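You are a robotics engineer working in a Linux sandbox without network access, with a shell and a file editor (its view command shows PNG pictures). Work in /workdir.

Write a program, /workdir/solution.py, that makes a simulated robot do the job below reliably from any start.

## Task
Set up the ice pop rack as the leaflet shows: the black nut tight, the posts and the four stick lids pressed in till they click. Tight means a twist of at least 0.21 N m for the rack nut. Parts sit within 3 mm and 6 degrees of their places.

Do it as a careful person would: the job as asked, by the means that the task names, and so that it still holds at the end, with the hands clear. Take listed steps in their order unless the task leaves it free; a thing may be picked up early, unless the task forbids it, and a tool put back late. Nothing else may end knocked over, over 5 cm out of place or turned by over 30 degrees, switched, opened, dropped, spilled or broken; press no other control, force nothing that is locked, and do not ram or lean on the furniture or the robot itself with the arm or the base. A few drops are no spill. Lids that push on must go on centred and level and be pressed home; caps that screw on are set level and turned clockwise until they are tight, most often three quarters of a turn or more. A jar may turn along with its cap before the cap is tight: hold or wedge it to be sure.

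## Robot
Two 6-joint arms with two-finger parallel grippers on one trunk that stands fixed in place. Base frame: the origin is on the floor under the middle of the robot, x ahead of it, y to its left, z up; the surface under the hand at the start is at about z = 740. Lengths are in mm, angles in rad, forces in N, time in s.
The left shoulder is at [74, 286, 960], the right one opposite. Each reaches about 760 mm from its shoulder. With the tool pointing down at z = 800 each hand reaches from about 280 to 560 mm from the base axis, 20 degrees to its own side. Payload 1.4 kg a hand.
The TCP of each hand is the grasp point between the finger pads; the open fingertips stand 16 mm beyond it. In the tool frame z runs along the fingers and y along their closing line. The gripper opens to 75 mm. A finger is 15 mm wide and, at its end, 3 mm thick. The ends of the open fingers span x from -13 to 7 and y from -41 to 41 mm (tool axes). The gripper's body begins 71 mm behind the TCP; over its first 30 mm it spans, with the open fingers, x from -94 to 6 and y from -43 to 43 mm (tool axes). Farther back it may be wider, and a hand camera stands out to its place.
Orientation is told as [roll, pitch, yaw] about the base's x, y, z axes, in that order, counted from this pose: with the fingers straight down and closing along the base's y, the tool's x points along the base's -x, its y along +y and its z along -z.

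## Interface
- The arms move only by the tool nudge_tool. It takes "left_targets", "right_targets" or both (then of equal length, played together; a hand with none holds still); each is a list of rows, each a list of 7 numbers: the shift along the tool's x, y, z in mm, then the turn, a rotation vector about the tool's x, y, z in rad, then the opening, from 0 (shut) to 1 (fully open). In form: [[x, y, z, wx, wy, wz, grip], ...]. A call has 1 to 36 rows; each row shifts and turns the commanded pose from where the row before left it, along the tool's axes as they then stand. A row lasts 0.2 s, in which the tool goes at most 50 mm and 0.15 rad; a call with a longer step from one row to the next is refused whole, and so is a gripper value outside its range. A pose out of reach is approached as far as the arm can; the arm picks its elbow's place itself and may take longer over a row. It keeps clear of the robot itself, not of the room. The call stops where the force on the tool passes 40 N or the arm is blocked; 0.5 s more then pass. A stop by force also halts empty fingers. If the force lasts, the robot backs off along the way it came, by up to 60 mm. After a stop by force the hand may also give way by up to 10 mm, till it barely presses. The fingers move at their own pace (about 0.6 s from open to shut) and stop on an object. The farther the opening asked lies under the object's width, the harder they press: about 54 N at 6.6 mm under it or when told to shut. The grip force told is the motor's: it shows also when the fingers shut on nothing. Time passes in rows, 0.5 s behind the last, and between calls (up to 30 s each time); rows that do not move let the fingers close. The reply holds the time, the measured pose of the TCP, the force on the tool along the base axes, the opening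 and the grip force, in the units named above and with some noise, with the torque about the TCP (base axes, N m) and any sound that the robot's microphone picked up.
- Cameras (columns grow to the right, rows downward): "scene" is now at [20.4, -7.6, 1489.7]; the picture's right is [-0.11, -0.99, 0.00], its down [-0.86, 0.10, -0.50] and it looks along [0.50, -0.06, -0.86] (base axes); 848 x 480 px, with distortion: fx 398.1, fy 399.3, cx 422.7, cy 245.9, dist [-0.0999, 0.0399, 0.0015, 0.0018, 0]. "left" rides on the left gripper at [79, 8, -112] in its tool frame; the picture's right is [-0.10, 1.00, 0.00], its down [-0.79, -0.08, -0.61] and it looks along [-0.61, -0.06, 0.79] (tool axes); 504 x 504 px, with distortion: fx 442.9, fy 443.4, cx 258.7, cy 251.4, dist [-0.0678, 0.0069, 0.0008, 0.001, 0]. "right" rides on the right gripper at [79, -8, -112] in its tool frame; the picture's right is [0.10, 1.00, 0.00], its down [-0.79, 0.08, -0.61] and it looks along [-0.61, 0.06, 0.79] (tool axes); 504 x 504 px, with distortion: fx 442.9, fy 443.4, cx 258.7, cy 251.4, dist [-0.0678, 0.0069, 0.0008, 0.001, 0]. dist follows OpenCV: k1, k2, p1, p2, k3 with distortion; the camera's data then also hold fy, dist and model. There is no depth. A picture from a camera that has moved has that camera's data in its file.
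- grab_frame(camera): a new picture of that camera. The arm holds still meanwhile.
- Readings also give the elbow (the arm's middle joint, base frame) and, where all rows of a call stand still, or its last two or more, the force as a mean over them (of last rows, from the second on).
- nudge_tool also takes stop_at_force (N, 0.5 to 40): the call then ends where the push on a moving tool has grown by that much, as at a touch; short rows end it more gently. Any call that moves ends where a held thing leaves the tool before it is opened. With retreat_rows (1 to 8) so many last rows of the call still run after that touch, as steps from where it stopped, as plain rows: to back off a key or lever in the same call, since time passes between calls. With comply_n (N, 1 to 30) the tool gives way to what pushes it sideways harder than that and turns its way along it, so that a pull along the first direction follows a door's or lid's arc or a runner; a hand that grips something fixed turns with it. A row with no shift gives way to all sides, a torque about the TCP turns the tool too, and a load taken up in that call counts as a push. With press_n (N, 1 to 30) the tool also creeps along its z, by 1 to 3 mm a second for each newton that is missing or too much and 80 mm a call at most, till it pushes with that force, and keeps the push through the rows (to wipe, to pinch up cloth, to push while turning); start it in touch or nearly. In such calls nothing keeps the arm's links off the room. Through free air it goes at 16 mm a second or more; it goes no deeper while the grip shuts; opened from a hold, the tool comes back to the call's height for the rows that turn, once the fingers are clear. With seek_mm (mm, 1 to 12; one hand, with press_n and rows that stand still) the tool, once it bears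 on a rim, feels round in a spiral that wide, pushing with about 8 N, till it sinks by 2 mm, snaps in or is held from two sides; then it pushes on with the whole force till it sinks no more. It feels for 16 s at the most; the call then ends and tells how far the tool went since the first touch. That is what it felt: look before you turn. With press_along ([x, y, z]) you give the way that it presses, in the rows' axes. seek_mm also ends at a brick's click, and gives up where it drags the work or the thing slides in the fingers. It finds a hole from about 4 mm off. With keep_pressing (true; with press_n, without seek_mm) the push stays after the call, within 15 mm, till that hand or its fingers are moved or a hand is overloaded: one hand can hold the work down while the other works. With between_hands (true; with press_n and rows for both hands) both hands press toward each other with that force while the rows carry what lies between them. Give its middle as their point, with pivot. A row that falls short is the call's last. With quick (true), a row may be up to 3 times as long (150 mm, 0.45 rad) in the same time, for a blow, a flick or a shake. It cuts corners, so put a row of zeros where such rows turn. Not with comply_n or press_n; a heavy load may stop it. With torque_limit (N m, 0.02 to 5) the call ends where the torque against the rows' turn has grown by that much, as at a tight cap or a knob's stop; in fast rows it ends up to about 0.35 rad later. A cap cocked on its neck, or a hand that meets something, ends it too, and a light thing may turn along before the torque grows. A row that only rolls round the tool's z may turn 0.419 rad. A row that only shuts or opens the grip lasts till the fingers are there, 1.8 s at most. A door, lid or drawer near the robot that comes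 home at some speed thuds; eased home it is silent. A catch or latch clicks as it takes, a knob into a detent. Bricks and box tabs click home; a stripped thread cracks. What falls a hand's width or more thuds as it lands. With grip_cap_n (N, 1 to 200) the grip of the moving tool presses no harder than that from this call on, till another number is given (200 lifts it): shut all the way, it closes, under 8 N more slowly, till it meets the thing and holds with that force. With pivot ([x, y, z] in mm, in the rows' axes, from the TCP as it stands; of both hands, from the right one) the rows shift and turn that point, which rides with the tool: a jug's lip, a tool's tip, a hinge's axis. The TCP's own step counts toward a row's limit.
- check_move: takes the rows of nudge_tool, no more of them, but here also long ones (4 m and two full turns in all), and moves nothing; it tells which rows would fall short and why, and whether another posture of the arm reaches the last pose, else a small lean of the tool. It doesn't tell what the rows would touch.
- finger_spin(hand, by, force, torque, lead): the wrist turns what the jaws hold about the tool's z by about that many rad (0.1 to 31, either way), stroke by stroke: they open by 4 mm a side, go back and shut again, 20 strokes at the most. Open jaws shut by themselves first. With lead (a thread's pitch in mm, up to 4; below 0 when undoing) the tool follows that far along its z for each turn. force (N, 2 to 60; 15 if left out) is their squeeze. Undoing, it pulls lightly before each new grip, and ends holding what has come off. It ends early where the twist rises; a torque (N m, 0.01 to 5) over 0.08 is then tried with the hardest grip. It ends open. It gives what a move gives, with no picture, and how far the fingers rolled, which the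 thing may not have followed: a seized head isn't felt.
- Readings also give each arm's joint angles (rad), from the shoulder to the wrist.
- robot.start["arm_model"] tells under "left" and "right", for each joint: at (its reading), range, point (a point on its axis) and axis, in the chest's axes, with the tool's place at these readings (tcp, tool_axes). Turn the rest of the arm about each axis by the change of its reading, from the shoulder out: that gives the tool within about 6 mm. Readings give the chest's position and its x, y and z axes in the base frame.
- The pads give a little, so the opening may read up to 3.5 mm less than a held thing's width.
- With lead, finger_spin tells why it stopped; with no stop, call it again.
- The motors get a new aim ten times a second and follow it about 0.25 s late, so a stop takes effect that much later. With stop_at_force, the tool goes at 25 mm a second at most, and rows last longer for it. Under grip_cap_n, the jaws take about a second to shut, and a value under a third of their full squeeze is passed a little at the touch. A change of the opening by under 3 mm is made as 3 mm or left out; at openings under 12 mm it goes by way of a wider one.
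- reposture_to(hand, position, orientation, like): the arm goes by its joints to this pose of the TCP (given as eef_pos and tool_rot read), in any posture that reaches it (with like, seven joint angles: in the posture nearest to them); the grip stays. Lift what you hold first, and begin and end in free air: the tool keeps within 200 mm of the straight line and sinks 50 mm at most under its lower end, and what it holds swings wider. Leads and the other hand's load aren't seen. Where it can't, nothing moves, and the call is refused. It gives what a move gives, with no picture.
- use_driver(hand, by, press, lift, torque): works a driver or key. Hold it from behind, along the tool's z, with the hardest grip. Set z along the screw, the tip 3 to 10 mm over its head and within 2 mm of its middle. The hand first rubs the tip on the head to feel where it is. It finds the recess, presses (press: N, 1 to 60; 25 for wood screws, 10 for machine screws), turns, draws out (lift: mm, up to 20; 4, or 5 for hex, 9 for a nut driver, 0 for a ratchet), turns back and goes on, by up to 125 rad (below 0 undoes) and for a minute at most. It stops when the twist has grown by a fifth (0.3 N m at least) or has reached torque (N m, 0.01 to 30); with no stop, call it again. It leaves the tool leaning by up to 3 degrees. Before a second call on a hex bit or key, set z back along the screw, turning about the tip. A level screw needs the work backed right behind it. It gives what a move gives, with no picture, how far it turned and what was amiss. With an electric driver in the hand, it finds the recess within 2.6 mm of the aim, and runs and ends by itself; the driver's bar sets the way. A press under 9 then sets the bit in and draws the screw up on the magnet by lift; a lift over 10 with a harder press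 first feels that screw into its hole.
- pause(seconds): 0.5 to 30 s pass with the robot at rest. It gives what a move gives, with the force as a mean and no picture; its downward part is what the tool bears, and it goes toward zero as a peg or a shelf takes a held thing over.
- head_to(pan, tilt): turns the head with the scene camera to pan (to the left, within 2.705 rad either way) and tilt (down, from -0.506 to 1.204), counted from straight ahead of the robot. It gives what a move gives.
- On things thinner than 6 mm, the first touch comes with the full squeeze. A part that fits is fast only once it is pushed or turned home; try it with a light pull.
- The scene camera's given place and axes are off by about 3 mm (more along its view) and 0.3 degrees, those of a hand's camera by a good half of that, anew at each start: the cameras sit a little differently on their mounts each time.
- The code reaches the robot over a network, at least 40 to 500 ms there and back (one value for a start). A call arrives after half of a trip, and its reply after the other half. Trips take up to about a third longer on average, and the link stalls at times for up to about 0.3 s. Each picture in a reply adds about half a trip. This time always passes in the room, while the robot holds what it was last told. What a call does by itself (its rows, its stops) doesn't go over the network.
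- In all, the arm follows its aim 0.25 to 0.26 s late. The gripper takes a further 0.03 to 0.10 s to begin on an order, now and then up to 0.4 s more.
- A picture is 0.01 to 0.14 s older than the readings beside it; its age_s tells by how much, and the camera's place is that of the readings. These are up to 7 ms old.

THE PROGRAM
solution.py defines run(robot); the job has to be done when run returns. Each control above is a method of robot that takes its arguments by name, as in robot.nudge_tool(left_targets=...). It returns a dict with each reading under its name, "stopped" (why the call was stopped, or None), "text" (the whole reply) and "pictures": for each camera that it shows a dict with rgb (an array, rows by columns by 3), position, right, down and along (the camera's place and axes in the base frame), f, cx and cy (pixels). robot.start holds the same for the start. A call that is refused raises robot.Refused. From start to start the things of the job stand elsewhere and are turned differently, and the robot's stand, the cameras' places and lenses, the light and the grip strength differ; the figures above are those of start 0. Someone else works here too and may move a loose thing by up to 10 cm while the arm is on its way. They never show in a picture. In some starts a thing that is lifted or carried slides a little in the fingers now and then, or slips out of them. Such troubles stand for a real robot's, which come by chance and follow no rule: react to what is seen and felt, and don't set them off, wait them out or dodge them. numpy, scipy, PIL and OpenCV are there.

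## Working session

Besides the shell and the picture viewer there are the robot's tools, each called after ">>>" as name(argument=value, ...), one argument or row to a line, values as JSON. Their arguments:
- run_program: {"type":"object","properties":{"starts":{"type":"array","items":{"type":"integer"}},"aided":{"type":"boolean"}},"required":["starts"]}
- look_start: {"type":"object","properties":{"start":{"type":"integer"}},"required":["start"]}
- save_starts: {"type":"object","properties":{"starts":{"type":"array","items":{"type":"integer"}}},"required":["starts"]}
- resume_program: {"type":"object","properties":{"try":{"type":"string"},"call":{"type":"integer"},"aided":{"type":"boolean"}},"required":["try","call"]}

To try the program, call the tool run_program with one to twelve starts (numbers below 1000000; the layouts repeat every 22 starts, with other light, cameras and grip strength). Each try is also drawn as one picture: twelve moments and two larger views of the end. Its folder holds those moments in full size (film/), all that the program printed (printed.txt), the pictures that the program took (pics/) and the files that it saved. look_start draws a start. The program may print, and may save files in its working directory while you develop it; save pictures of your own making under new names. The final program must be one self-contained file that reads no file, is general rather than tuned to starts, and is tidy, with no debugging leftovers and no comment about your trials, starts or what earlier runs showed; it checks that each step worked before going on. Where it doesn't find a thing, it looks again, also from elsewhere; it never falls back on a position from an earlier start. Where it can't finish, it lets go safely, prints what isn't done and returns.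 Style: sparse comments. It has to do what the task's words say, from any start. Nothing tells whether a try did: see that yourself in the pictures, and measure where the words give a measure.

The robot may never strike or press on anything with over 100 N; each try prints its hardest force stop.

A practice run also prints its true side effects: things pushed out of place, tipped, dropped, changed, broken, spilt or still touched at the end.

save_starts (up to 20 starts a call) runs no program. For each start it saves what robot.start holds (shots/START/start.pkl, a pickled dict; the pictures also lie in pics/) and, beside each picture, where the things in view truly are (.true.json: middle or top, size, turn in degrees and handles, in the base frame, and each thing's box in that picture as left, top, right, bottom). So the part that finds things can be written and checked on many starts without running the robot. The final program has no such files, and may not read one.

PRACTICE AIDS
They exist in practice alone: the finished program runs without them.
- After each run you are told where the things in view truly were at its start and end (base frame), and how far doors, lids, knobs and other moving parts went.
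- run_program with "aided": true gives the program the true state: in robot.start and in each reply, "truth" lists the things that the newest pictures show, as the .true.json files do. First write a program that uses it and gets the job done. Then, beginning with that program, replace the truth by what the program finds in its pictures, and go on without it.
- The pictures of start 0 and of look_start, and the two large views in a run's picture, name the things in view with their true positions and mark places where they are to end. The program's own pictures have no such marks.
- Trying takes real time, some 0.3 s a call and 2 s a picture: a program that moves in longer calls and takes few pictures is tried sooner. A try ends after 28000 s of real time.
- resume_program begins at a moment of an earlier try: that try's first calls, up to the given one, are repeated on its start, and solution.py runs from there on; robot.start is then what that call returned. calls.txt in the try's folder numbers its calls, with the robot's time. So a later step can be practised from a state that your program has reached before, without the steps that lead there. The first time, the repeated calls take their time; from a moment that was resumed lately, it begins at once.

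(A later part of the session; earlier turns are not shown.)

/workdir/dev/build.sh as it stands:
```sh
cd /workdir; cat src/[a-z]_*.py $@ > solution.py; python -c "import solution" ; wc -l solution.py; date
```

```bash
cd /workdir; grep -v "^ *[0-9]* *[0-9.]* *- " runs/028_start113/log.txt | cut -c1-170; cat /tmp/v5.txt; cat /tmp/m1.txt
```

```text
 59   0.0  J.relocate
 59   0.0  J.install post
 59   0.0    J.pick post[304.1 392.4 793.4] l0 left w18 pitch30 skew0 cost2.7
 61 159.9      look 0.5s mold board 0.85 d1.2; flat mold 0.82 d1.2; flat lid 0.79 d1.0; post 0.65 d0.9; post 0.69 d1.6;
 67 168.6      look 0.9s mold board 0.85 d0.9; flat mold 0.81 d1.1; flat lid 0.82 d0.8; post 0.71 d0.8; post 0.64 d0.8;
 67 168.6    J.put post[302.5 392.6 817.3] l0 left w18 pitch30 skew0 cost2.7 base[ 361.6 -191.5  752.6] l0 True
 68 175.8      J.lower left base[ 361.6 -191.5  752.6] l0
 69 175.8        W.lose plate[468.4 -73.3 756.5] l0
 69 175.8        look 1.3s lid board 0.82 d1.6; round lid 0.82 d1.4; post 0.64 d0.2; BAD plate 0.11/0.41
 69 175.8        !! SETBACK the rack has moved
 71 179.6    look 0.8s lid board 0.77 d2.4; round lid 0.80 d2.3; round lid 0.75 d2.0; post 0.79 d0.1;
 71 179.6    !! SETBACK the rack has moved
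 71 179.6  J.relocate
 71 179.6    J.scan (153, 3) 8
 74 192.5      look 0.5s round lid 0.80 d1.6; round mold 0.88 d3.3; BAD base 0.01/0.99
 76 195.8      look 0.6s lid board 0.82 d1.7; round lid 0.84 d1.6; BAD base 0.01/0.41
 78 199.1      look 0.3s
 80 206.1      look 0.4s flat mold 0.81 d1.4; round lid 0.78 d2.0; BAD base 0.01/0.59
 82 208.9        regained base [ 84.3 151.7  -0. ] was 0.01
 82 208.9      W.lose round mold[442.2 161.6 783.7] l0
 82 208.9      look 0.6s round mold 0.80 d1.0; base 0.66 d173.4; BAD round mold 0.01/1.00
 84 212.5      look 0.3s base 0.79 d2.1;
 86 215.6      look 0.3s base 0.70 d0.4; mold board 0.83 d0.9; flat mold 0.87 d1.0; round mold 0.82 d1.1;
 88 218.9      look 0.5s lid board 0.86 d1.0; flat mold 0.79 d1.5; round lid 0.81 d1.0; round lid 0.77 d1.5; BAD base 0.43/0.38
 88 218.9  J.set_down left
 91 231.9    J.let_go left
 91 231.9      W.lose post[403.7 492.  758. ] l70
 93 235.1  J.relocate
 93 235.1  J.install post
 93 235.1    J.scan (37, 3) 2
 95 240.2      look 0.3s base 0.68 d1.1; round lid 0.78 d0.9;
 97 245.4      look 0.3s base 0.72 d1.0; round lid 0.75 d2.2;
 97 245.4      identified plate[505.4 -66.3 755.2] l0 [  0.2   0.5 100. ]
 97 245.4    J.scan (39, 3) 2
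 99 255.0      look 0.2s base 0.73 d0.9; plate 0.73 d1.1; mold board 0.82 d1.6;
101 257.6      look 0.2s base 0.73 d1.9; plate 0.78 d2.0; mold board 0.70 d1.4;
101 257.6      identified round mold[511.2 232.3 783.4] l0 [ -0.2  -0.1 100. ]
101 257.6    J.scan (40, 3) 2
103 262.4      look 0.3s base 0.72 d1.3; mold board 0.78 d0.9; flat mold 0.77 d0.8; flat lid 0.88 d0.7; round mold 0.81 d0.9; nut 0.54 d0.8;
105 268.5      look 0.2s mold board 0.82 d1.9; flat mold 0.85 d2.3; flat lid 0.81 d1.7;
105 268.5      identified post[405.7 491.8 746.5] l88 [-49.8  86.7   3. ]
105 268.5    J.pick post[305.6 341.6 793.2] l0 left w18 pitch10 skew0 cost1.1
107 280.8      look 0.3s base 0.68 d1.3; mold board 0.82 d1.0; flat mold 0.82 d1.3; flat lid 0.86 d0.8; round mold 0.86 d1.3; post 0.69 d0.8; post 0.54 d2.0;
114 290.1      look 1.0s base 0.69 d0.3; mold board 0.80 d0.4; flat lid 0.91 d0.6; round mold 0.85 d0.5; post 0.74 d0.4; post 0.70 d0.8;
114 290.1    J.put post[304.6 342.8 817.5] l1 left w18 pitch10 skew0 cost1.1 base[449.6 -39.8 752.5] l0 True
115 296.9      J.lower left base[449.6 -39.8 752.5] l0
116 296.9        look 1.0s base 0.88 d2.2; plate 0.85 d3.5; round lid 0.76 d4.9; post 0.71 d0.2;
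121 304.7      J.press left
129 316.9  STATE [('post', 142.0)] cpu 34
129 316.9  J.relocate
129 316.9  J.install post
129 316.9    J.pick post[405.5 492.9 747.7] l89 left w18 pitch60 skew0 cost6.6
132 326.5      look 0.2s flat mold 0.88 d1.8; flat lid 0.87 d1.4; post 0.64 d2.2;
140 337.2      look 0.8s mold board 0.94 d0.8; flat mold 0.85 d0.8; flat lid 0.83 d0.9; post 0.63 d1.1;
140 337.2    J.put post[405.6 492.9 773. ] l89 left w18 pitch60 skew0 cost6.6 base[437.5 243.9 752.4] l0 False
141 344.0      J.lower left base[437.5 243.9 752.4] l0
142 344.0        look 0.9s base 0.86 d0.8; mold board 0.73 d1.5; flat mold 0.62 d2.0; round mold 0.88 d1.6; post 0.73 d0.6;
146 349.9        look 0.7s base 0.81 d1.2; mold board 0.72 d1.4; flat mold 0.60 d1.6; round mold 0.69 d1.6; post 0.76 d0.2;
166 377.1    J.pick post[437.5 244.1 794. ] l0 left w18 pitch0 skew0 cost0.4
168 380.9      look 0.3s base 0.92 d1.7; mold board 0.81 d1.3; round mold 0.90 d1.4; post 0.72 d1.8;
175 390.6      look 0.9s base 0.88 d0.6; mold board 0.81 d0.6; round mold 0.84 d0.6; post 0.74 d0.2;
175 390.6    J.put post[437.2 245.1 801.7] l1 left w18 pitch0 skew0 cost0.4 base[437.4 244.4 752.5] l0 True
175 390.6      J.lower left base[437.4 244.4 752.5] l0
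181 399.1      J.press left
189 410.3  STATE [('post', -142.0)] cpu 41
189 410.3  J.relocate
189 410.3  J.install plate
189 410.3    J.pick plate[505.3 -66.2 755.4] l0 left w23 pitch25 skew0 cost0.0
191 414.4      look 0.2s plate 0.83 d3.0;
199 425.2      look 1.1s plate 0.79 d1.5;
199 425.2    J.put plate[501.3 -62.4 773.6] l1 left w23 pitch25 skew0 cost0.0 base[443.3 102.6 828. ] l0 True
200 429.6      !! SETBACK the left arm was stopped on its way
200 429.6  J.let_go left
200 429.6    W.lose plate[449.1  91.9 904.3] l1
201 430.8  J.relocate
201 430.8  J.install plate
201 430.8    J.scan (39, 3) 2
203 435.5      look 0.3s base 0.74 d0.7; round mold 0.54 d1.0; round mold 0.84 d0.5;
206 443.7      look 0.4s round mold 0.53 d1.1; round mold 0.84 d1.4; BAD base 0.42/0.78
206 443.7      identified plate[484.6  68.3 750.4] l0 [ -0.7  -0.3 100. ]
206 443.7    J.pick round mold[511.2 231.9 784.4] l0 left w40 pitch0 skew0 cost1.5
209 459.1      look 0.2s base 0.83 d1.2; mold board 0.76 d1.0; round mold 0.88 d1.2;
216 469.3      look 0.9s base 0.80 d1.1; mold board 0.53 d0.8; round mold 0.77 d0.9;
216 469.3    J.put round mold[511.6 233.  807.8] l1 left w40 pitch0 skew0 cost1.5 table[404.3 537.8 740. ] l0 False
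217 474.6      J.lower left table[404.3 537.8 740. ] l0
218 474.6        look 0.9s flat mold 0.84 d1.3; round mold 0.78 d0.3;
225 485.2    J.pick plate[484.6  68.3 750.4] l0 left w23 pitch0 skew0 cost7.2
227 489.9      look 0.3s base 0.64 d1.2; plate 0.86 d1.4;
233 498.4      look 0.7s base 0.69 d0.6; plate 0.82 d1.1;
233 498.4    J.put plate[483.7  70.8 769. ] l1 left w23 pitch0 skew0 cost7.2 base[443.2 102.7 828. ] l0 True
234 505.9      J.lower left base[443.2 102.7 828. ] l0
236 508.9        look 0.9s base 0.70 d1.2; plate 0.75 d0.3;
248 525.3    J.check left plate[443.2 102.6 830.5] l0 0.0
249 525.3      look 0.4s plate 0.74 d1.4;
249 525.3  STATE [('plate', 0.0)] cpu 55
249 525.3  J.relocate
250 529.4  END cpu 56 looks 38 rss 355
0 42s med 1.3
1 42s med 1.9
2 41s med 1.5
3 43s med 1.9
4 41s med 4.1
5 42s med 1.8
6 41s med 1.3
7 37s med 1.5
8 39s med 3.7
9 42s med 2.2
10 42s med 1.9
11 42s med 2.4
12 42s med 1.5
13 42s med 1.6
14 41s med 2.1
15 42s med 2.4
16 42s med 2.5
17 41s med 1.6
18 38s med 1.5
19 44s med 1.9
0 rss 531 cpu 57 sim 772 calls 345 looks 69 post R30, post L0, plate R25, nut R10, rmold L20, rmold L40, fmold R60, fmold L70, rlid R90, rlid R10, rlid R120, rlid R80, rlid L20, flid R110, flid R80, flid R20, flid R120, flid R80, flid R10
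1 rss 643 cpu 48 sim 800 calls 360 looks 71 post L50, post R0, post L0, plate L25, nut L20, rmold R20, rmold L20, fmold L40, fmold L30, rlid R60, rlid R10, rlid R100, rlid R60, rlid L20, flid R90, flid R80, flid R30, flid R120, flid R80, flid R10
2 rss 739 cpu 41 sim 750 calls 335 looks 66 post L50, post R0, post L0, plate R25, nut L20, rmold R20, rmold R20, fmold L40, fmold L30, rlid R50, rlid R20, rlid R70, rlid R10, flid R70, flid R20, flid R120, flid R80, flid R10
3 rss 755 cpu 47 sim 778 calls 335 looks 66 flid L110, post L30, post L0, plate L25, nut L20, rmold R10, rmold L10, fmold L10, fmold L30, rlid R60, rlid L10, rlid R70, rlid R60, rlid R10, flid L80, flid R20, flid R70, flid R20
4 rss 755 cpu 42 sim 809 calls 374 looks 68 flid R60, flid R~150, post L30, post L0, plate L25, nut L20, rmold L30, rmold L20, fmold L30, fmold R30, rlid L80, rlid R20, rlid R60, rlid R80, rlid L20, flid R60, flid L20, flid R80, flid R20
5 rss 755 cpu 45 sim 862 calls 392 looks 72 post L60, post R0, post L10, plate R42, nut L30, rmold L50, rmold L50, fmold R40, fmold L50, rlid R60, rlid R60, rlid R30, rlid R120, rlid L80, rlid R20, flid R60, flid R40, flid R80, flid R80, flid R20
6 rss 755 cpu 56 sim 849 calls 385 looks 74 fmold L70, post L30, post L0, rlid R120, plate L25, nut L10, rmold R20, rmold L20, fmold L40, fmold L60, rlid R80, rlid R10, rlid L100, rlid L60, rlid L10, flid R80, flid R40, flid L10, flid R60, flid R80, flid R10
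7 rss 757 cpu 48 sim 783 calls 345 looks 68 flid R80, post L50, post R0, post L0, plate L25, nut R0, rmold L20, rmold L30, fmold L40, fmold L40, rlid R80, rlid R10, rlid R90, rlid R60, rlid R10, flid R20, flid R~80, flid R80, flid R10
8 rss 757 cpu 44 sim 839 calls 390 looks 72 post L50, post R0, post L0, rlid R70, plate R33, nut L20, rmold R20, rmold L20, fmold L50, fmold L30, rlid R60, rlid R20, rlid R90, rlid L20, flid R80, flid L80, flid L20, flid R90, flid R80, flid R20
9 rss 757 cpu 47 sim 751 calls 329 looks 65 flid R100, post R0, post L0, plate R25, nut R0, rmold R10, rmold R40, fmold L50, fmold L20, rlid R60, rlid R10, rlid R80, rlid R10, flid R80, flid R10, flid R90, flid R80, flid R10
10 rss 597 cpu 50 sim 762 calls 335 looks 65 post L10, post L0, plate L25, nut L10, rmold L10, rmold L80, fmold L20, fmold L10, rlid L60, rlid R10, rlid R90, rlid L10, flid R70, flid R50, flid L10, flid R130, flid R80, flid R10
11 rss 708 cpu 40 sim 730 calls 318 looks 63 post L30, post L0, plate L25, nut L20, rmold L20, rmold L10, fmold L30, fmold L10, rlid R70, rlid R10, rlid R110, rlid R60, rlid R10, flid R80, flid R20, flid R60, flid R10
12 rss 708 cpu 53 sim 833 calls 372 looks 75 post R30, post L0, rlid R60, plate R17, nut R10, rmold R20, rmold L50, fmold L40, fmold R30, fmold L30, rlid R60, rlid R10, rlid R110, rlid R80, rlid R10, flid R120, flid L80, flid R20, flid R100, flid R80, flid R10
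13 rss 708 cpu 53 sim 831 calls 359 looks 71 post R10, post L0, rlid R90, plate L25, nut L30, rmold R10, rmold L40, fmold R10, fmold L90, fmold R40, rlid R60, rlid R10, rlid R70, rlid R10, flid R100, flid R80, flid R10, flid R110, flid R80, flid R10
14 rss 708 cpu 51 sim 770 calls 342 looks 68 post R30, post L0, plate L25, nut R40, rmold R0, rmold R0, fmold L40, fmold L10, fmold L10, rlid R110, rlid R60, rlid R10, rlid R110, rlid R60, rlid R10, flid R80, flid R10, flid R80, flid R10
15 rss 708 cpu 40 sim 833 calls 386 looks 71 post L30, post L0, flid R60, plate R25, nut L50, nut L20, rmold L30, rmold L20, fmold L40, fmold L30, rlid R90, rlid R20, rlid R120, rlid R80, rlid L20, flid R50, flid L20, flid L70, flid L80, flid R20
16 rss 708 cpu 49 sim 809 calls 362 looks 70 post L10, post L0, plate L25, nut L10, rmold L20, rmold L20, fmold R20, fmold L10, rlid R90, rlid L20, rlid R100, rlid R60, rlid L10, flid R110, flid R80, flid L20, flid L150, flid R80, flid R10
17 rss 708 cpu 44 sim 791 calls 345 looks 68 post L10, post L0, rlid R70, plate L25, nut L10, rmold L10, rmold L0, fmold L20, fmold L40, rlid R20, rlid R60, rlid R10, flid R110, flid R80, flid R40, flid L10, flid R150, flid R80, flid R10
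18 rss 708 cpu 45 sim 778 calls 342 looks 68 post R30, post L0, plate L25, nut R20, rmold L40, rmold L120, rmold L60, fmold R20, fmold R0, rlid R60, rlid R10, rlid R80, rlid R10, flid R110, flid R80, flid R20, flid R120, flid R80, flid R10
19 rss 708 cpu 49 sim 823 calls 370 looks 74 fmold R40, post R50, post R0, post L0, plate R17, nut L20, rmold R30, rmold L20, fmold R30, fmold L40, rlid R60, rlid R60, rlid R20, rlid R80, rlid R10, flid R110, flid R80, flid R20, flid R90, flid R80, flid R10
```

```bash
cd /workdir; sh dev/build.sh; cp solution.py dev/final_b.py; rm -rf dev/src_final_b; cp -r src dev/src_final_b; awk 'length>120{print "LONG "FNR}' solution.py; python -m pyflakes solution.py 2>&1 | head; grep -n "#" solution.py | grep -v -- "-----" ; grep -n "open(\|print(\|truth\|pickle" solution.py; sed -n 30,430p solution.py
```

```text
2475 solution.py
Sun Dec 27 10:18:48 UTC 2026
python3.13: No module named pyflakes
179:# A prism or cone along z; a section is a radius or (half length, half width, corner radius).
327:SHAPES["nut"].roughness = 0.6  # its lobes are left out
332:# Places on the base, in the leaflet's order: x and z when seated, how far above that the part is let go, the
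333:# heights above that at which it has to find an opening, and the height under which it counts as in.
397:# A finger from its tip back: z, x of its back edge, thickness. Its front edge is at x = 8.
436:# How an arm truly differs from its readings: its mount, joint zeros, sag under weight, the camera's
437:# mount, and a remainder that holds only near the posture of the last picture.
442:JOINT_GIVE = rad([0.13, 0.13, 0.13, 3.5, 3.5, 3.5])  # per N m
793:# Range of hue, and least saturation in shade, in glare and where the picture is burnt out.
797:# score judges a fit mostly by the contour; rank counts all edges alike and tells fits of one thing apart.
798:# share is the part of the outline that is in view, and area the pixels within it.
869:        # Shade makes yellow look orange, and strong light makes orange look yellow.
875:        self.tints["teal"] &= value > 0.15  # the floor of a mold is nearly black
934:        sheen = np.interp(self.camera[Z, Z], (-0.8, -0.55), (0, 0.8))  # seen at a slant, any top may glare grey
1692:# Where the jaws may close on a part: turn of the closing line, width, height on the part's axis,
1693:# how far the fingertips reach past that, and a cost.
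1709:# The cost of seeing a part only from its end, which hides how it leans.
1711:# Crooked ways of coming at a part, which the closing jaws then turn into line.
2471:        print(f"Not done: {', '.join(undone)} ({reason}).")
2475:        print(f"The arms are not parked ({reason}).")
def identity(shape):
    return np.broadcast_to(np.eye(4), shape + (4, 4)).copy()


def spin(axis, angle):
    m = identity(np.shape(angle))
    i, j = (axis + 1) % 3, (axis + 2) % 3
    m[..., i, i] = m[..., j, j] = np.cos(angle)
    m[..., j, i] = np.sin(angle)
    m[..., i, j] = -m[..., j, i]
    return m


def shift(x=0.0, y=0.0, z=0.0):
    m = identity(np.broadcast(x, y, z).shape)
    m[..., X, 3], m[..., Y, 3], m[..., Z, 3] = x, y, z
    return m


def inv(m):
    out = identity(m.shape[:-2])
    out[..., :3, :3] = np.swapaxes(m[..., :3, :3], -1, -2)
    out[..., :3, 3:] = -out[..., :3, :3] @ m[..., :3, 3:]
    return out


def apply(m, points):
    if np.ndim(points) == 1:
        return m[..., :3, :3] @ points + m[..., :3, 3]
    return points @ np.swapaxes(m[..., :3, :3], -1, -2) + m[..., None, :3, 3]


def twist(v):
    """The pose with shift v[:3] and rotation vector v[3:]."""
    v = np.array(v, float)
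    m = identity(v.shape[:-1])
    m[..., :3, :3] = Rotation.from_rotvec(v[..., 3:]).as_matrix()
    m[..., :3, 3] = v[..., :3]
    return m


def untwist(m):
    return np.concatenate([m[..., :3, 3], Rotation.from_matrix(m[..., :3, :3]).as_rotvec()], -1)


def apart(a, b):
    """Distance and angle between two poses."""
    v = untwist(inv(a) @ b)
    return norm(v[..., :3], axis=-1), norm(v[..., 3:], axis=-1)


def about(point, m):
    return shift(*point) @ m @ shift(*-np.asarray(point))


def unit(v):
    return v / (norm(v, axis=-1, keepdims=True) + 1e-9)


def align(a, b):
    """The least turn that takes the direction a to b."""
    axis = np.cross(a, b)
    return twist([0, 0, 0, *unit(axis) * np.arctan2(norm(axis), np.dot(a, b))])


def lean(m):
    return np.arccos(np.clip(m[..., Z, Z], -1, 1))


def lattice(*axes):
    return [a.ravel() for a in np.meshgrid(*axes, indexing="ij")]


# ---------------------------------------------------------------- arm kinematics

UPPER_ARM, FOREARM, ELBOW_BEND, WRIST_DROP = 264.0, np.hypot(245, 60), np.arctan2(60, 245), 74.0
WRIST = np.array([-44.0, 0.0, -166.3])
JOINT_AXES = (Z, Y, Y, Y, X, Z)
LOW = np.array([-2.2, -1.2, ELBOW_BEND + 0.12, -1.535, 0.035, -2.059])
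HIGH = np.array([1.9, 2.059, 2.9, 1.535, 3.106, 2.059])


def shoulder(side):
    return np.array([60.0, 300.0 * side, 960.0])


def chain(side, q):
    """The frames of the six joints and of the tool."""
    q = np.moveaxis(q, -1, 0)
    links = (
        spin(Z, -side * q[0]),
        shift(x=20) @ spin(Y, q[1]),
        shift(z=UPPER_ARM) @ spin(Y, q[2] - np.pi / 2),
        shift(245, 0, 60) @ spin(Y, q[3] - np.pi / 2),
        shift(z=-WRIST_DROP) @ spin(X, side * (q[4] - np.pi / 2)),
        spin(Z, side * q[5]),
        DOWN @ shift(*-WRIST),
    )
    frames = [shift(*shoulder(side))]
    for link in links:
        frames.append(frames[-1] @ link)
    return np.stack(frames[1:], -3)


def joint_lines(side, frames):
    signs = (-side, 1, 1, 1, side, side)
    axes = np.stack([signs[j] * frames[..., j, :3, a] for j, a in enumerate(JOINT_AXES)], -2)
    return frames[..., :6, :3, 3], axes


def solve(side, pose):
    """Joint angles for tool poses; for a pose out of reach the elbow is straight, which is under its range."""
    w = apply(pose, WRIST) - shoulder(side)
    azimuth = np.arctan2(w[..., Y], w[..., X])
    m = spin(Z, -azimuth) @ pose @ DOWN
    pitch = np.arctan2(m[..., 0, 2], m[..., 2, 2])
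    roll = np.arcsin(np.clip(-m[..., 1, 2], -1, 1))
    yaw = np.arctan2(m[..., 1, 0], m[..., 1, 1])
    x = np.hypot(w[..., X], w[..., Y]) - 20 + WRIST_DROP * np.sin(pitch)
    z = w[..., Z] + WRIST_DROP * np.cos(pitch)
    cosine = (x * x + z * z - UPPER_ARM**2 - FOREARM**2) / (2 * UPPER_ARM * FOREARM)
    elbow = np.arccos(np.clip(cosine, -1, 1))
    q2 = np.arctan2(x, z) - np.arctan2(FOREARM * np.sin(elbow), UPPER_ARM + FOREARM * np.cos(elbow))
    q3 = elbow + ELBOW_BEND
    q4 = (pitch - q2 - q3) % (2 * np.pi) - np.pi
    return np.stack([-side * azimuth, q2, q3, q4, np.pi / 2 + side * roll, side * yaw], -1)


def slack(q):
    return np.minimum(q - LOW, HIGH - q).min(-1)


def gravity_torques(side, q):
    """What the links' weight puts on the joints, in N m."""
    frames = chain(side, q)
    p, axes = joint_lines(side, frames)
    hand = apply(frames[..., 6, :, :], np.array([-35.0, 0, -100]))
    centres = [(p[..., j, :] + p[..., j + 1, :]) / 2 for j in (1, 2, 3)] + [p[..., 4, :], hand]
    torques = np.zeros(np.shape(q))
    for j, (centre, mass) in enumerate(zip(centres, (1.2, 1.0, 0.45, 0.4, 0.8)), 2):
        moment = np.cross(centre[..., None, :] - p, [0, 0, -0.00981 * mass])
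        torques[..., :j] += (moment * axes).sum(-1)[..., :j]
    return torques


# ---------------------------------------------------------------- shapes

RING = 24

# A prism or cone along z; a section is a radius or (half length, half width, corner radius).
Block = namedtuple("Block", "z0 z1 section top x y hole", defaults=(None, 0.0, 0.0, False))


def half_sizes(section):
    return np.array((section,) * 3 if np.isscalar(section) else section, float)


def ring(section):
    a, b, r = half_sizes(section)
    n = RING // 4
    if a == b == r:
        t, a, b, r = (np.arange(n) + 0.5) / n * np.pi / 2, *[r * 1.005] * 3
    else:
        t = np.linspace(0, np.pi / 2, n)
    quarter = np.c_[a - r + r * np.cos(t), b - r + r * np.sin(t)]
    return np.vstack([quarter, quarter[::-1] * [-1, 1], -quarter, quarter[::-1] * [1, -1]])


def moved(blocks, x, z):
    return [b._replace(z0=b.z0 + z, z1=b.z1 + z, x=b.x + x) for b in blocks]


def hole(z0, z1, section, x=0.0, y=0.0):
    return Block(z0, z1, section, None, x, y, True)


def tube(z0, z1, outer, inner, x=0.0, y=0.0):
    return [Block(z0, z1, outer, None, x, y), hole(z0, z1, inner, x, y)]


Outline = namedtuple("Outline", "points tangents middles weights holes")


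class Shape:
    def __init__(self, blocks, squeeze=np.eye(3)):
        self.blocks, self.roughness = blocks, 0.3
        self.holes = np.array([b.hole for b in blocks])
        self.cavities = np.array([b.hole and b.top is not None for b in blocks])
        self.rings = np.array([
            [np.c_[ring(section) + (b.x, b.y), np.full(RING, z)]
             for z, section in ((b.z0, b.section), (b.z1, b.top or b.section))]
            for b in blocks
        ]) @ squeeze
        low, high = self.rings[:, 0], self.rings[:, 1]
        sides = unit(np.cross(np.roll(low + high, -1, 1) - low - high, high - low))
        caps = np.broadcast_to([[0, 0, -1.0], [0, 0, 1.0]], (len(blocks), 2, 3))
        self.normals = np.concatenate([sides, caps], 1)
        self.offsets = np.c_[(sides * low).sum(-1), -low[:, 0, Z], high[:, 0, Z]]
        self.middles = self.rings.mean((1, 2))
        self.radii = norm(self.rings - self.middles[:, None, None], axis=-1).max((1, 2))
        self.hulls = self.rings[~self.holes].reshape(-1, 2 * RING, 3)
        self.corners = self.hulls.reshape(-1, 3)
        self.middle = (self.corners.min(0) + self.corners.max(0)) / 2
        self.radius = norm(self.corners - self.middle, axis=1).max()

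    def hides(self, points, eye):
        """Which points the shape hides from the eye."""
        for normals, offsets in zip(self.normals[self.cavities], self.offsets[self.cavities]):
            mouth = points + (eye - points) * (offsets[-1] - points[:, Z:]) / (eye[Z] - points[:, Z:])
            inside = (np.array([points, mouth]) @ normals.T < offsets + 0.2).all((0, 2))
            points = np.where(inside[:, None], mouth, points)
        rays = eye - points
        to_middle = self.middles - points[:, None]
        along = np.maximum(np.einsum("nsk,nk->ns", to_middle, unit(rays)), 0)
        n, s = np.nonzero(((to_middle**2).sum(-1) - along**2 < self.radii**2) & ~self.holes)
        height = np.einsum("mfk,mk->mf", self.normals[s], points[n]) - self.offsets[s] + 0.1
        slope = np.einsum("mfk,mk->mf", self.normals[s], rays[n])
        t = -height / np.where(np.abs(slope) < 1e-9, 1e-9, slope)
        enters = np.where(slope < 0, t, 0).max(1, initial=0)
        hidden = np.zeros(len(points), bool)
        hidden[n[enters < np.where(slope < 0, 1, t).min(1, initial=1)]] = True
        return hidden

    def clearance(self, balls):
        """Roughly how far the balls stay from each solid block."""
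        solid = ~self.holes
        heights = np.einsum("sfk,...nk->...nsf", self.normals[solid], balls[..., :3]) - self.offsets[solid]
        return (heights.max(-1) - balls[..., 3:]).min(-2)

    def outline(self, eye, step):
        """Points on the edges that face the eye, step rad apart; creases weigh less than contours."""
        front = self.normals @ eye > self.offsets
        sides, caps, solid = front[:, None, :RING], front[:, RING:, None], ~self.holes[:, None, None]
        rims = np.where(solid, np.where(sides & caps, 0.4, sides | caps), 1.0 * caps)
        rims[self.cavities, 0] = 2 * rims[self.cavities, 1]
        uprights = (sides != np.roll(sides, 1, -1)) & solid
        weights = np.concatenate([rims, uprights], 1)
        starts = np.concatenate([self.rings, self.rings[:, :1]], 1)[weights > 0]
        ends = np.concatenate([np.roll(self.rings, -1, 2), self.rings[:, 1:]], 1)[weights > 0]
        lengths = norm(unit(starts - eye) - unit(ends - eye), axis=1)
        total = np.cumsum(lengths)
        marks = np.arange(step / 2, total[-1], step)
        e = np.searchsorted(total, marks)
        points = ends[e] + (starts - ends)[e] * ((total[e] - marks) / lengths[e])[:, None]
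        block = np.nonzero(weights)[0][e]
        middles = self.middles[block]
        middles = np.where(self.holes[block, None], points + (points - middles) * [1, 1, 0], middles)
        return Outline(points, unit(ends - starts)[e], middles, weights[weights > 0][e], self.holes[block])

    @cached_property
    def slices(self):
        """The blocks cut into short pieces."""
        pieces = []
        for low, high in self.rings[~self.holes]:
            cuts = np.linspace(low, high, int((high[0, Z] - low[0, Z]) / 9) + 2)
            pieces += [np.vstack(pair) for pair in zip(cuts, cuts[1:])]
        return np.array(pieces)

    @cached_property
    def balls(self):
        """Small balls (x, y, z, radius) on the skin."""
        points = []
        for piece in self.slices.reshape(-1, RING, 3):
            for a, b in zip(piece, np.roll(piece, -1, 0)):
                points += list(np.linspace(a, b, int(norm(b - a) / 8) + 1, endpoint=False))
        points = np.array(points)
        points = points[np.unique(np.round(points / 10), axis=0, return_index=True)[1]]
        return np.c_[points, np.full(len(points), 1.0)]


BOTH = (-1, 1)
POST_X, ROUND_X, FLAT_X = 142.0, 54.0, 103.0
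BOARD, REST = 7.7, 14.0
HOLDERS = ((0.0, -80.0), (-50.0, -80.0))
TUBES = [(36.0 * s, 48.0 * t) for s in BOTH for t in BOTH]

SHAPES = {kind: Shape(blocks) for kind, blocks in {
    "base": [Block(0, BOARD, (165, 55, 14.4)), Block(BOARD, 88, 7.7), Block(88, 106, 3.9)]
    + [b for s in BOTH for b in tube(BOARD, 21, 12, 6.4, s * POST_X)],
    "plate": tube(0, 5, (156, 28, 8.7), 4.5) + [
        hole(0, 5, section, s * x) for s in BOTH
        for x, section in ((POST_X, 4.9), (ROUND_X, 16.5), (FLAT_X, (11.5, 20.3, 0.3)))],
    "plate rest": [Block(0, 5, (100, 6, 0.3))] + [Block(0, REST, (5, 28, 0.3), x=80 * s) for s in BOTH],
    "mold board": [Block(0, BOARD, (80, 125, 12.4))]
    + [b for s in BOTH for b in tube(BOARD, 29.6, 19, 15.8, 39 * s, 79.2)]
    + [b for s in BOTH for b in tube(BOARD, 29.6, (14, 23, 0.3), (10, 19, 0.3), 38 * s)]
    + [b for at in HOLDERS for b in tube(BOARD, 19.5, 9.5, 6.5, *at)],
    "lid board": [Block(0, BOARD, (75, 95, 12))] + [b for at in TUBES for b in tube(BOARD, 66, 10.9, 6.3, *at)],
    "post": [Block(0, 11, 5.9), Block(11, 78, 8.8), Block(78, 86.6, 4.4), Block(86.6, 88, 4.4, 3.1)],
    "nut": tube(0, 5, 9, 4.2) + tube(5, 22, 14.4, 4.2),
    "round mold": [Block(0, 76, 12.5, 16.5), Block(76, 88, 20), Block(2.5, 88, 10, 14, hole=True)],
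    "flat mold": [Block(0, 76, (8, 16.9, 3.5), (11.4, 19.8, 3.5)), Block(76, 88, (15, 23.7, 5.7)),
                  Block(2.5, 88, (5.6, 14.5, 2), (8.8, 17.6, 2.5), hole=True)],
    "round lid": [Block(-49.7, 1.2, 3.1), Block(1.2, 7.1, 13), Block(7.1, 10.9, 20.9), Block(10.9, 50, 7)],
    "flat lid": [Block(-49.6, 1.2, (1.5, 5, 0.6)), Block(1.2, 7.1, (7.7, 16.9, 0.6)),
                 Block(7.1, 11, (15.9, 24.8, 6.9)), Block(11, 49.8, (3.9, 8.9, 2.5))],
}.items()}
SHAPES["nut"].roughness = 0.6  # its lobes are left out

TINTS = {"nut": "black", "round mold": "pink", "flat mold": "teal", "round lid": "yellow", "flat lid": "orange",
         "post": "grey"}

# Places on the base, in the leaflet's order: x and z when seated, how far above that the part is let go, the
# heights above that at which it has to find an opening, and the height under which it counts as in.
Seat = namedtuple("Seat", "xs z drop gates stall")
SEATS = {
    "post": Seat((-POST_X, POST_X), 10, 2.5, (8.5,), 4),
    "plate": Seat((0.0,), 88, 0, (18, 9.5), 3.5),
    "nut": Seat((0.0,), 93, 7, (6,), 4.5),
    "round mold": Seat((-ROUND_X, ROUND_X), 17, 8, (68,), 20),
    "flat mold": Seat((-FLAT_X, FLAT_X), 17, 8, (68,), 20),
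    "round lid": Seat((-ROUND_X, ROUND_X), 97.9, 2, (55, 4), 1.5),
    "flat lid": Seat((-FLAT_X, FLAT_X), 97.9, 2, (55, 4), 1.5),
}
CLICKING = ("post", "round lid", "flat lid")


def rack_shape(seated):
    parts = [b for kind, x in seated for b in moved(SHAPES[kind].blocks, x, SEATS[kind].z)]
    return Shape(SHAPES["base"].blocks + parts)


@cache
def held_shape(kind, width):
    """A flat lid gives while it is held by the edges of its handle."""
    if kind == "flat lid" and 12 < width < 17:
        return Shape(SHAPES[kind].blocks, np.diag([1, width / 17, 1]))
    return SHAPES[kind]


def is_round(kind):
    return np.isscalar(SHAPES[kind].blocks[0].section)


def on_plane(kind, pose):
    return shift(z=-apply(pose, SHAPES[kind].corners)[:, Z].min()) @ pose


@cache
def rests(kind):
    """The poses in which a part can rest on the plane z = 0."""
    poses = []
    for face in spin(Z, np.array([0.0] if is_round(kind) else [0, np.pi / 2])):
        corners = apply(face, SHAPES[kind].corners)
        profile = cv2.convexHull(np.float32(corners[:, [X, Z]]))[:, 0]
        for a, b in zip(profile, np.roll(profile, -1, 0)):
            if norm(b - a) > 15 and a[0] + b[0] > -0.1:
                poses.append(on_plane(kind, spin(Y, np.arctan2(*(b - a)[::-1])) @ face))
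    return poses


def headings(kind, rest, count):
    """The turns about the vertical that make a resting part look different."""
    turns = np.arange(count) * 2 * np.pi / count
    return turns if abs(rest[Z, Z]) < 0.99 else turns[:1 if is_round(kind) else count // 2]


@cache
def attitudes(kind, tumbled):
    """Poses of a part on the plane z = 0 in all headings: at rest, or also tumbled against something."""
    poses = list(rests(kind))
    if tumbled:
        leans, rolls = lattice(rad(np.arange(20, 170, 20)), np.arange(1 if is_round(kind) else 4) * np.pi / 4)
        poses += [on_plane(kind, pose) for pose in spin(Y, leans) @ spin(Z, rolls)]
    return np.array([spin(Z, turn) @ pose for pose in poses for turn in headings(kind, pose, 24)])


# A finger from its tip back: z, x of its back edge, thickness. Its front edge is at x = 8.
FINGER = np.array([(16, -7, 3), (10, -13, 4.5), (0, -22, 7), (-20, -40, 12.5), (-38, -65, 18), (-50, -100, 22),
                   (-62, -100, 26)], float)
PAD, CAMERA = np.array([0.0, 0.0, 10.0]), np.array([79.0, 0.0, -112.0])


def finger_balls():
    balls = []
    for z in (14.5, 10, 4, -3, -12, -23, -36, -51):
        back, thickness = (np.interp(-z, -FINGER[:, 0], FINGER[:, k]) for k in (1, 2))
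        r = thickness / 2
        count = int((8 - back) / max(7, 2 * r)) + 2
        balls += [(x, r, z, r) for x in np.linspace(back + r, 8 - r, count)]
    return np.array(balls)


FINGER_BALLS = finger_balls()
HAND_BALLS = np.array(
    [(x, y, -74, 12) for x in (-84, -63, -42, -21, -1) for y in (-35, -12, 12, 35)]
    + [(-44, 0, z, 31) for z in (-112, -140, -170)] + [(-80, y, -98, 15) for y in (-18, 18)]
    + [(x, 0, -122, 9) for x in (0, 20, 40, 60)] + [(88, 0, -122, 9)], float)
ARM_BALLS = ((2, (150, 0, 55), 34), (2, (200, 0, 60), 34), (3, (0, 0, 0), 42), (3, (66, 0, -WRIST_DROP), 36))


def hand_balls(width):
    finger = FINGER_BALLS + [0, width / 2, 0, 0]
    return np.vstack([finger, finger * [1, -1, 1, 1], HAND_BALLS])


def carry(pose, balls):
    points = apply(pose, balls[:, :3])
    return np.concatenate([points, np.broadcast_to(balls[:, 3:], points.shape[:-1] + (1,))], -1)
```

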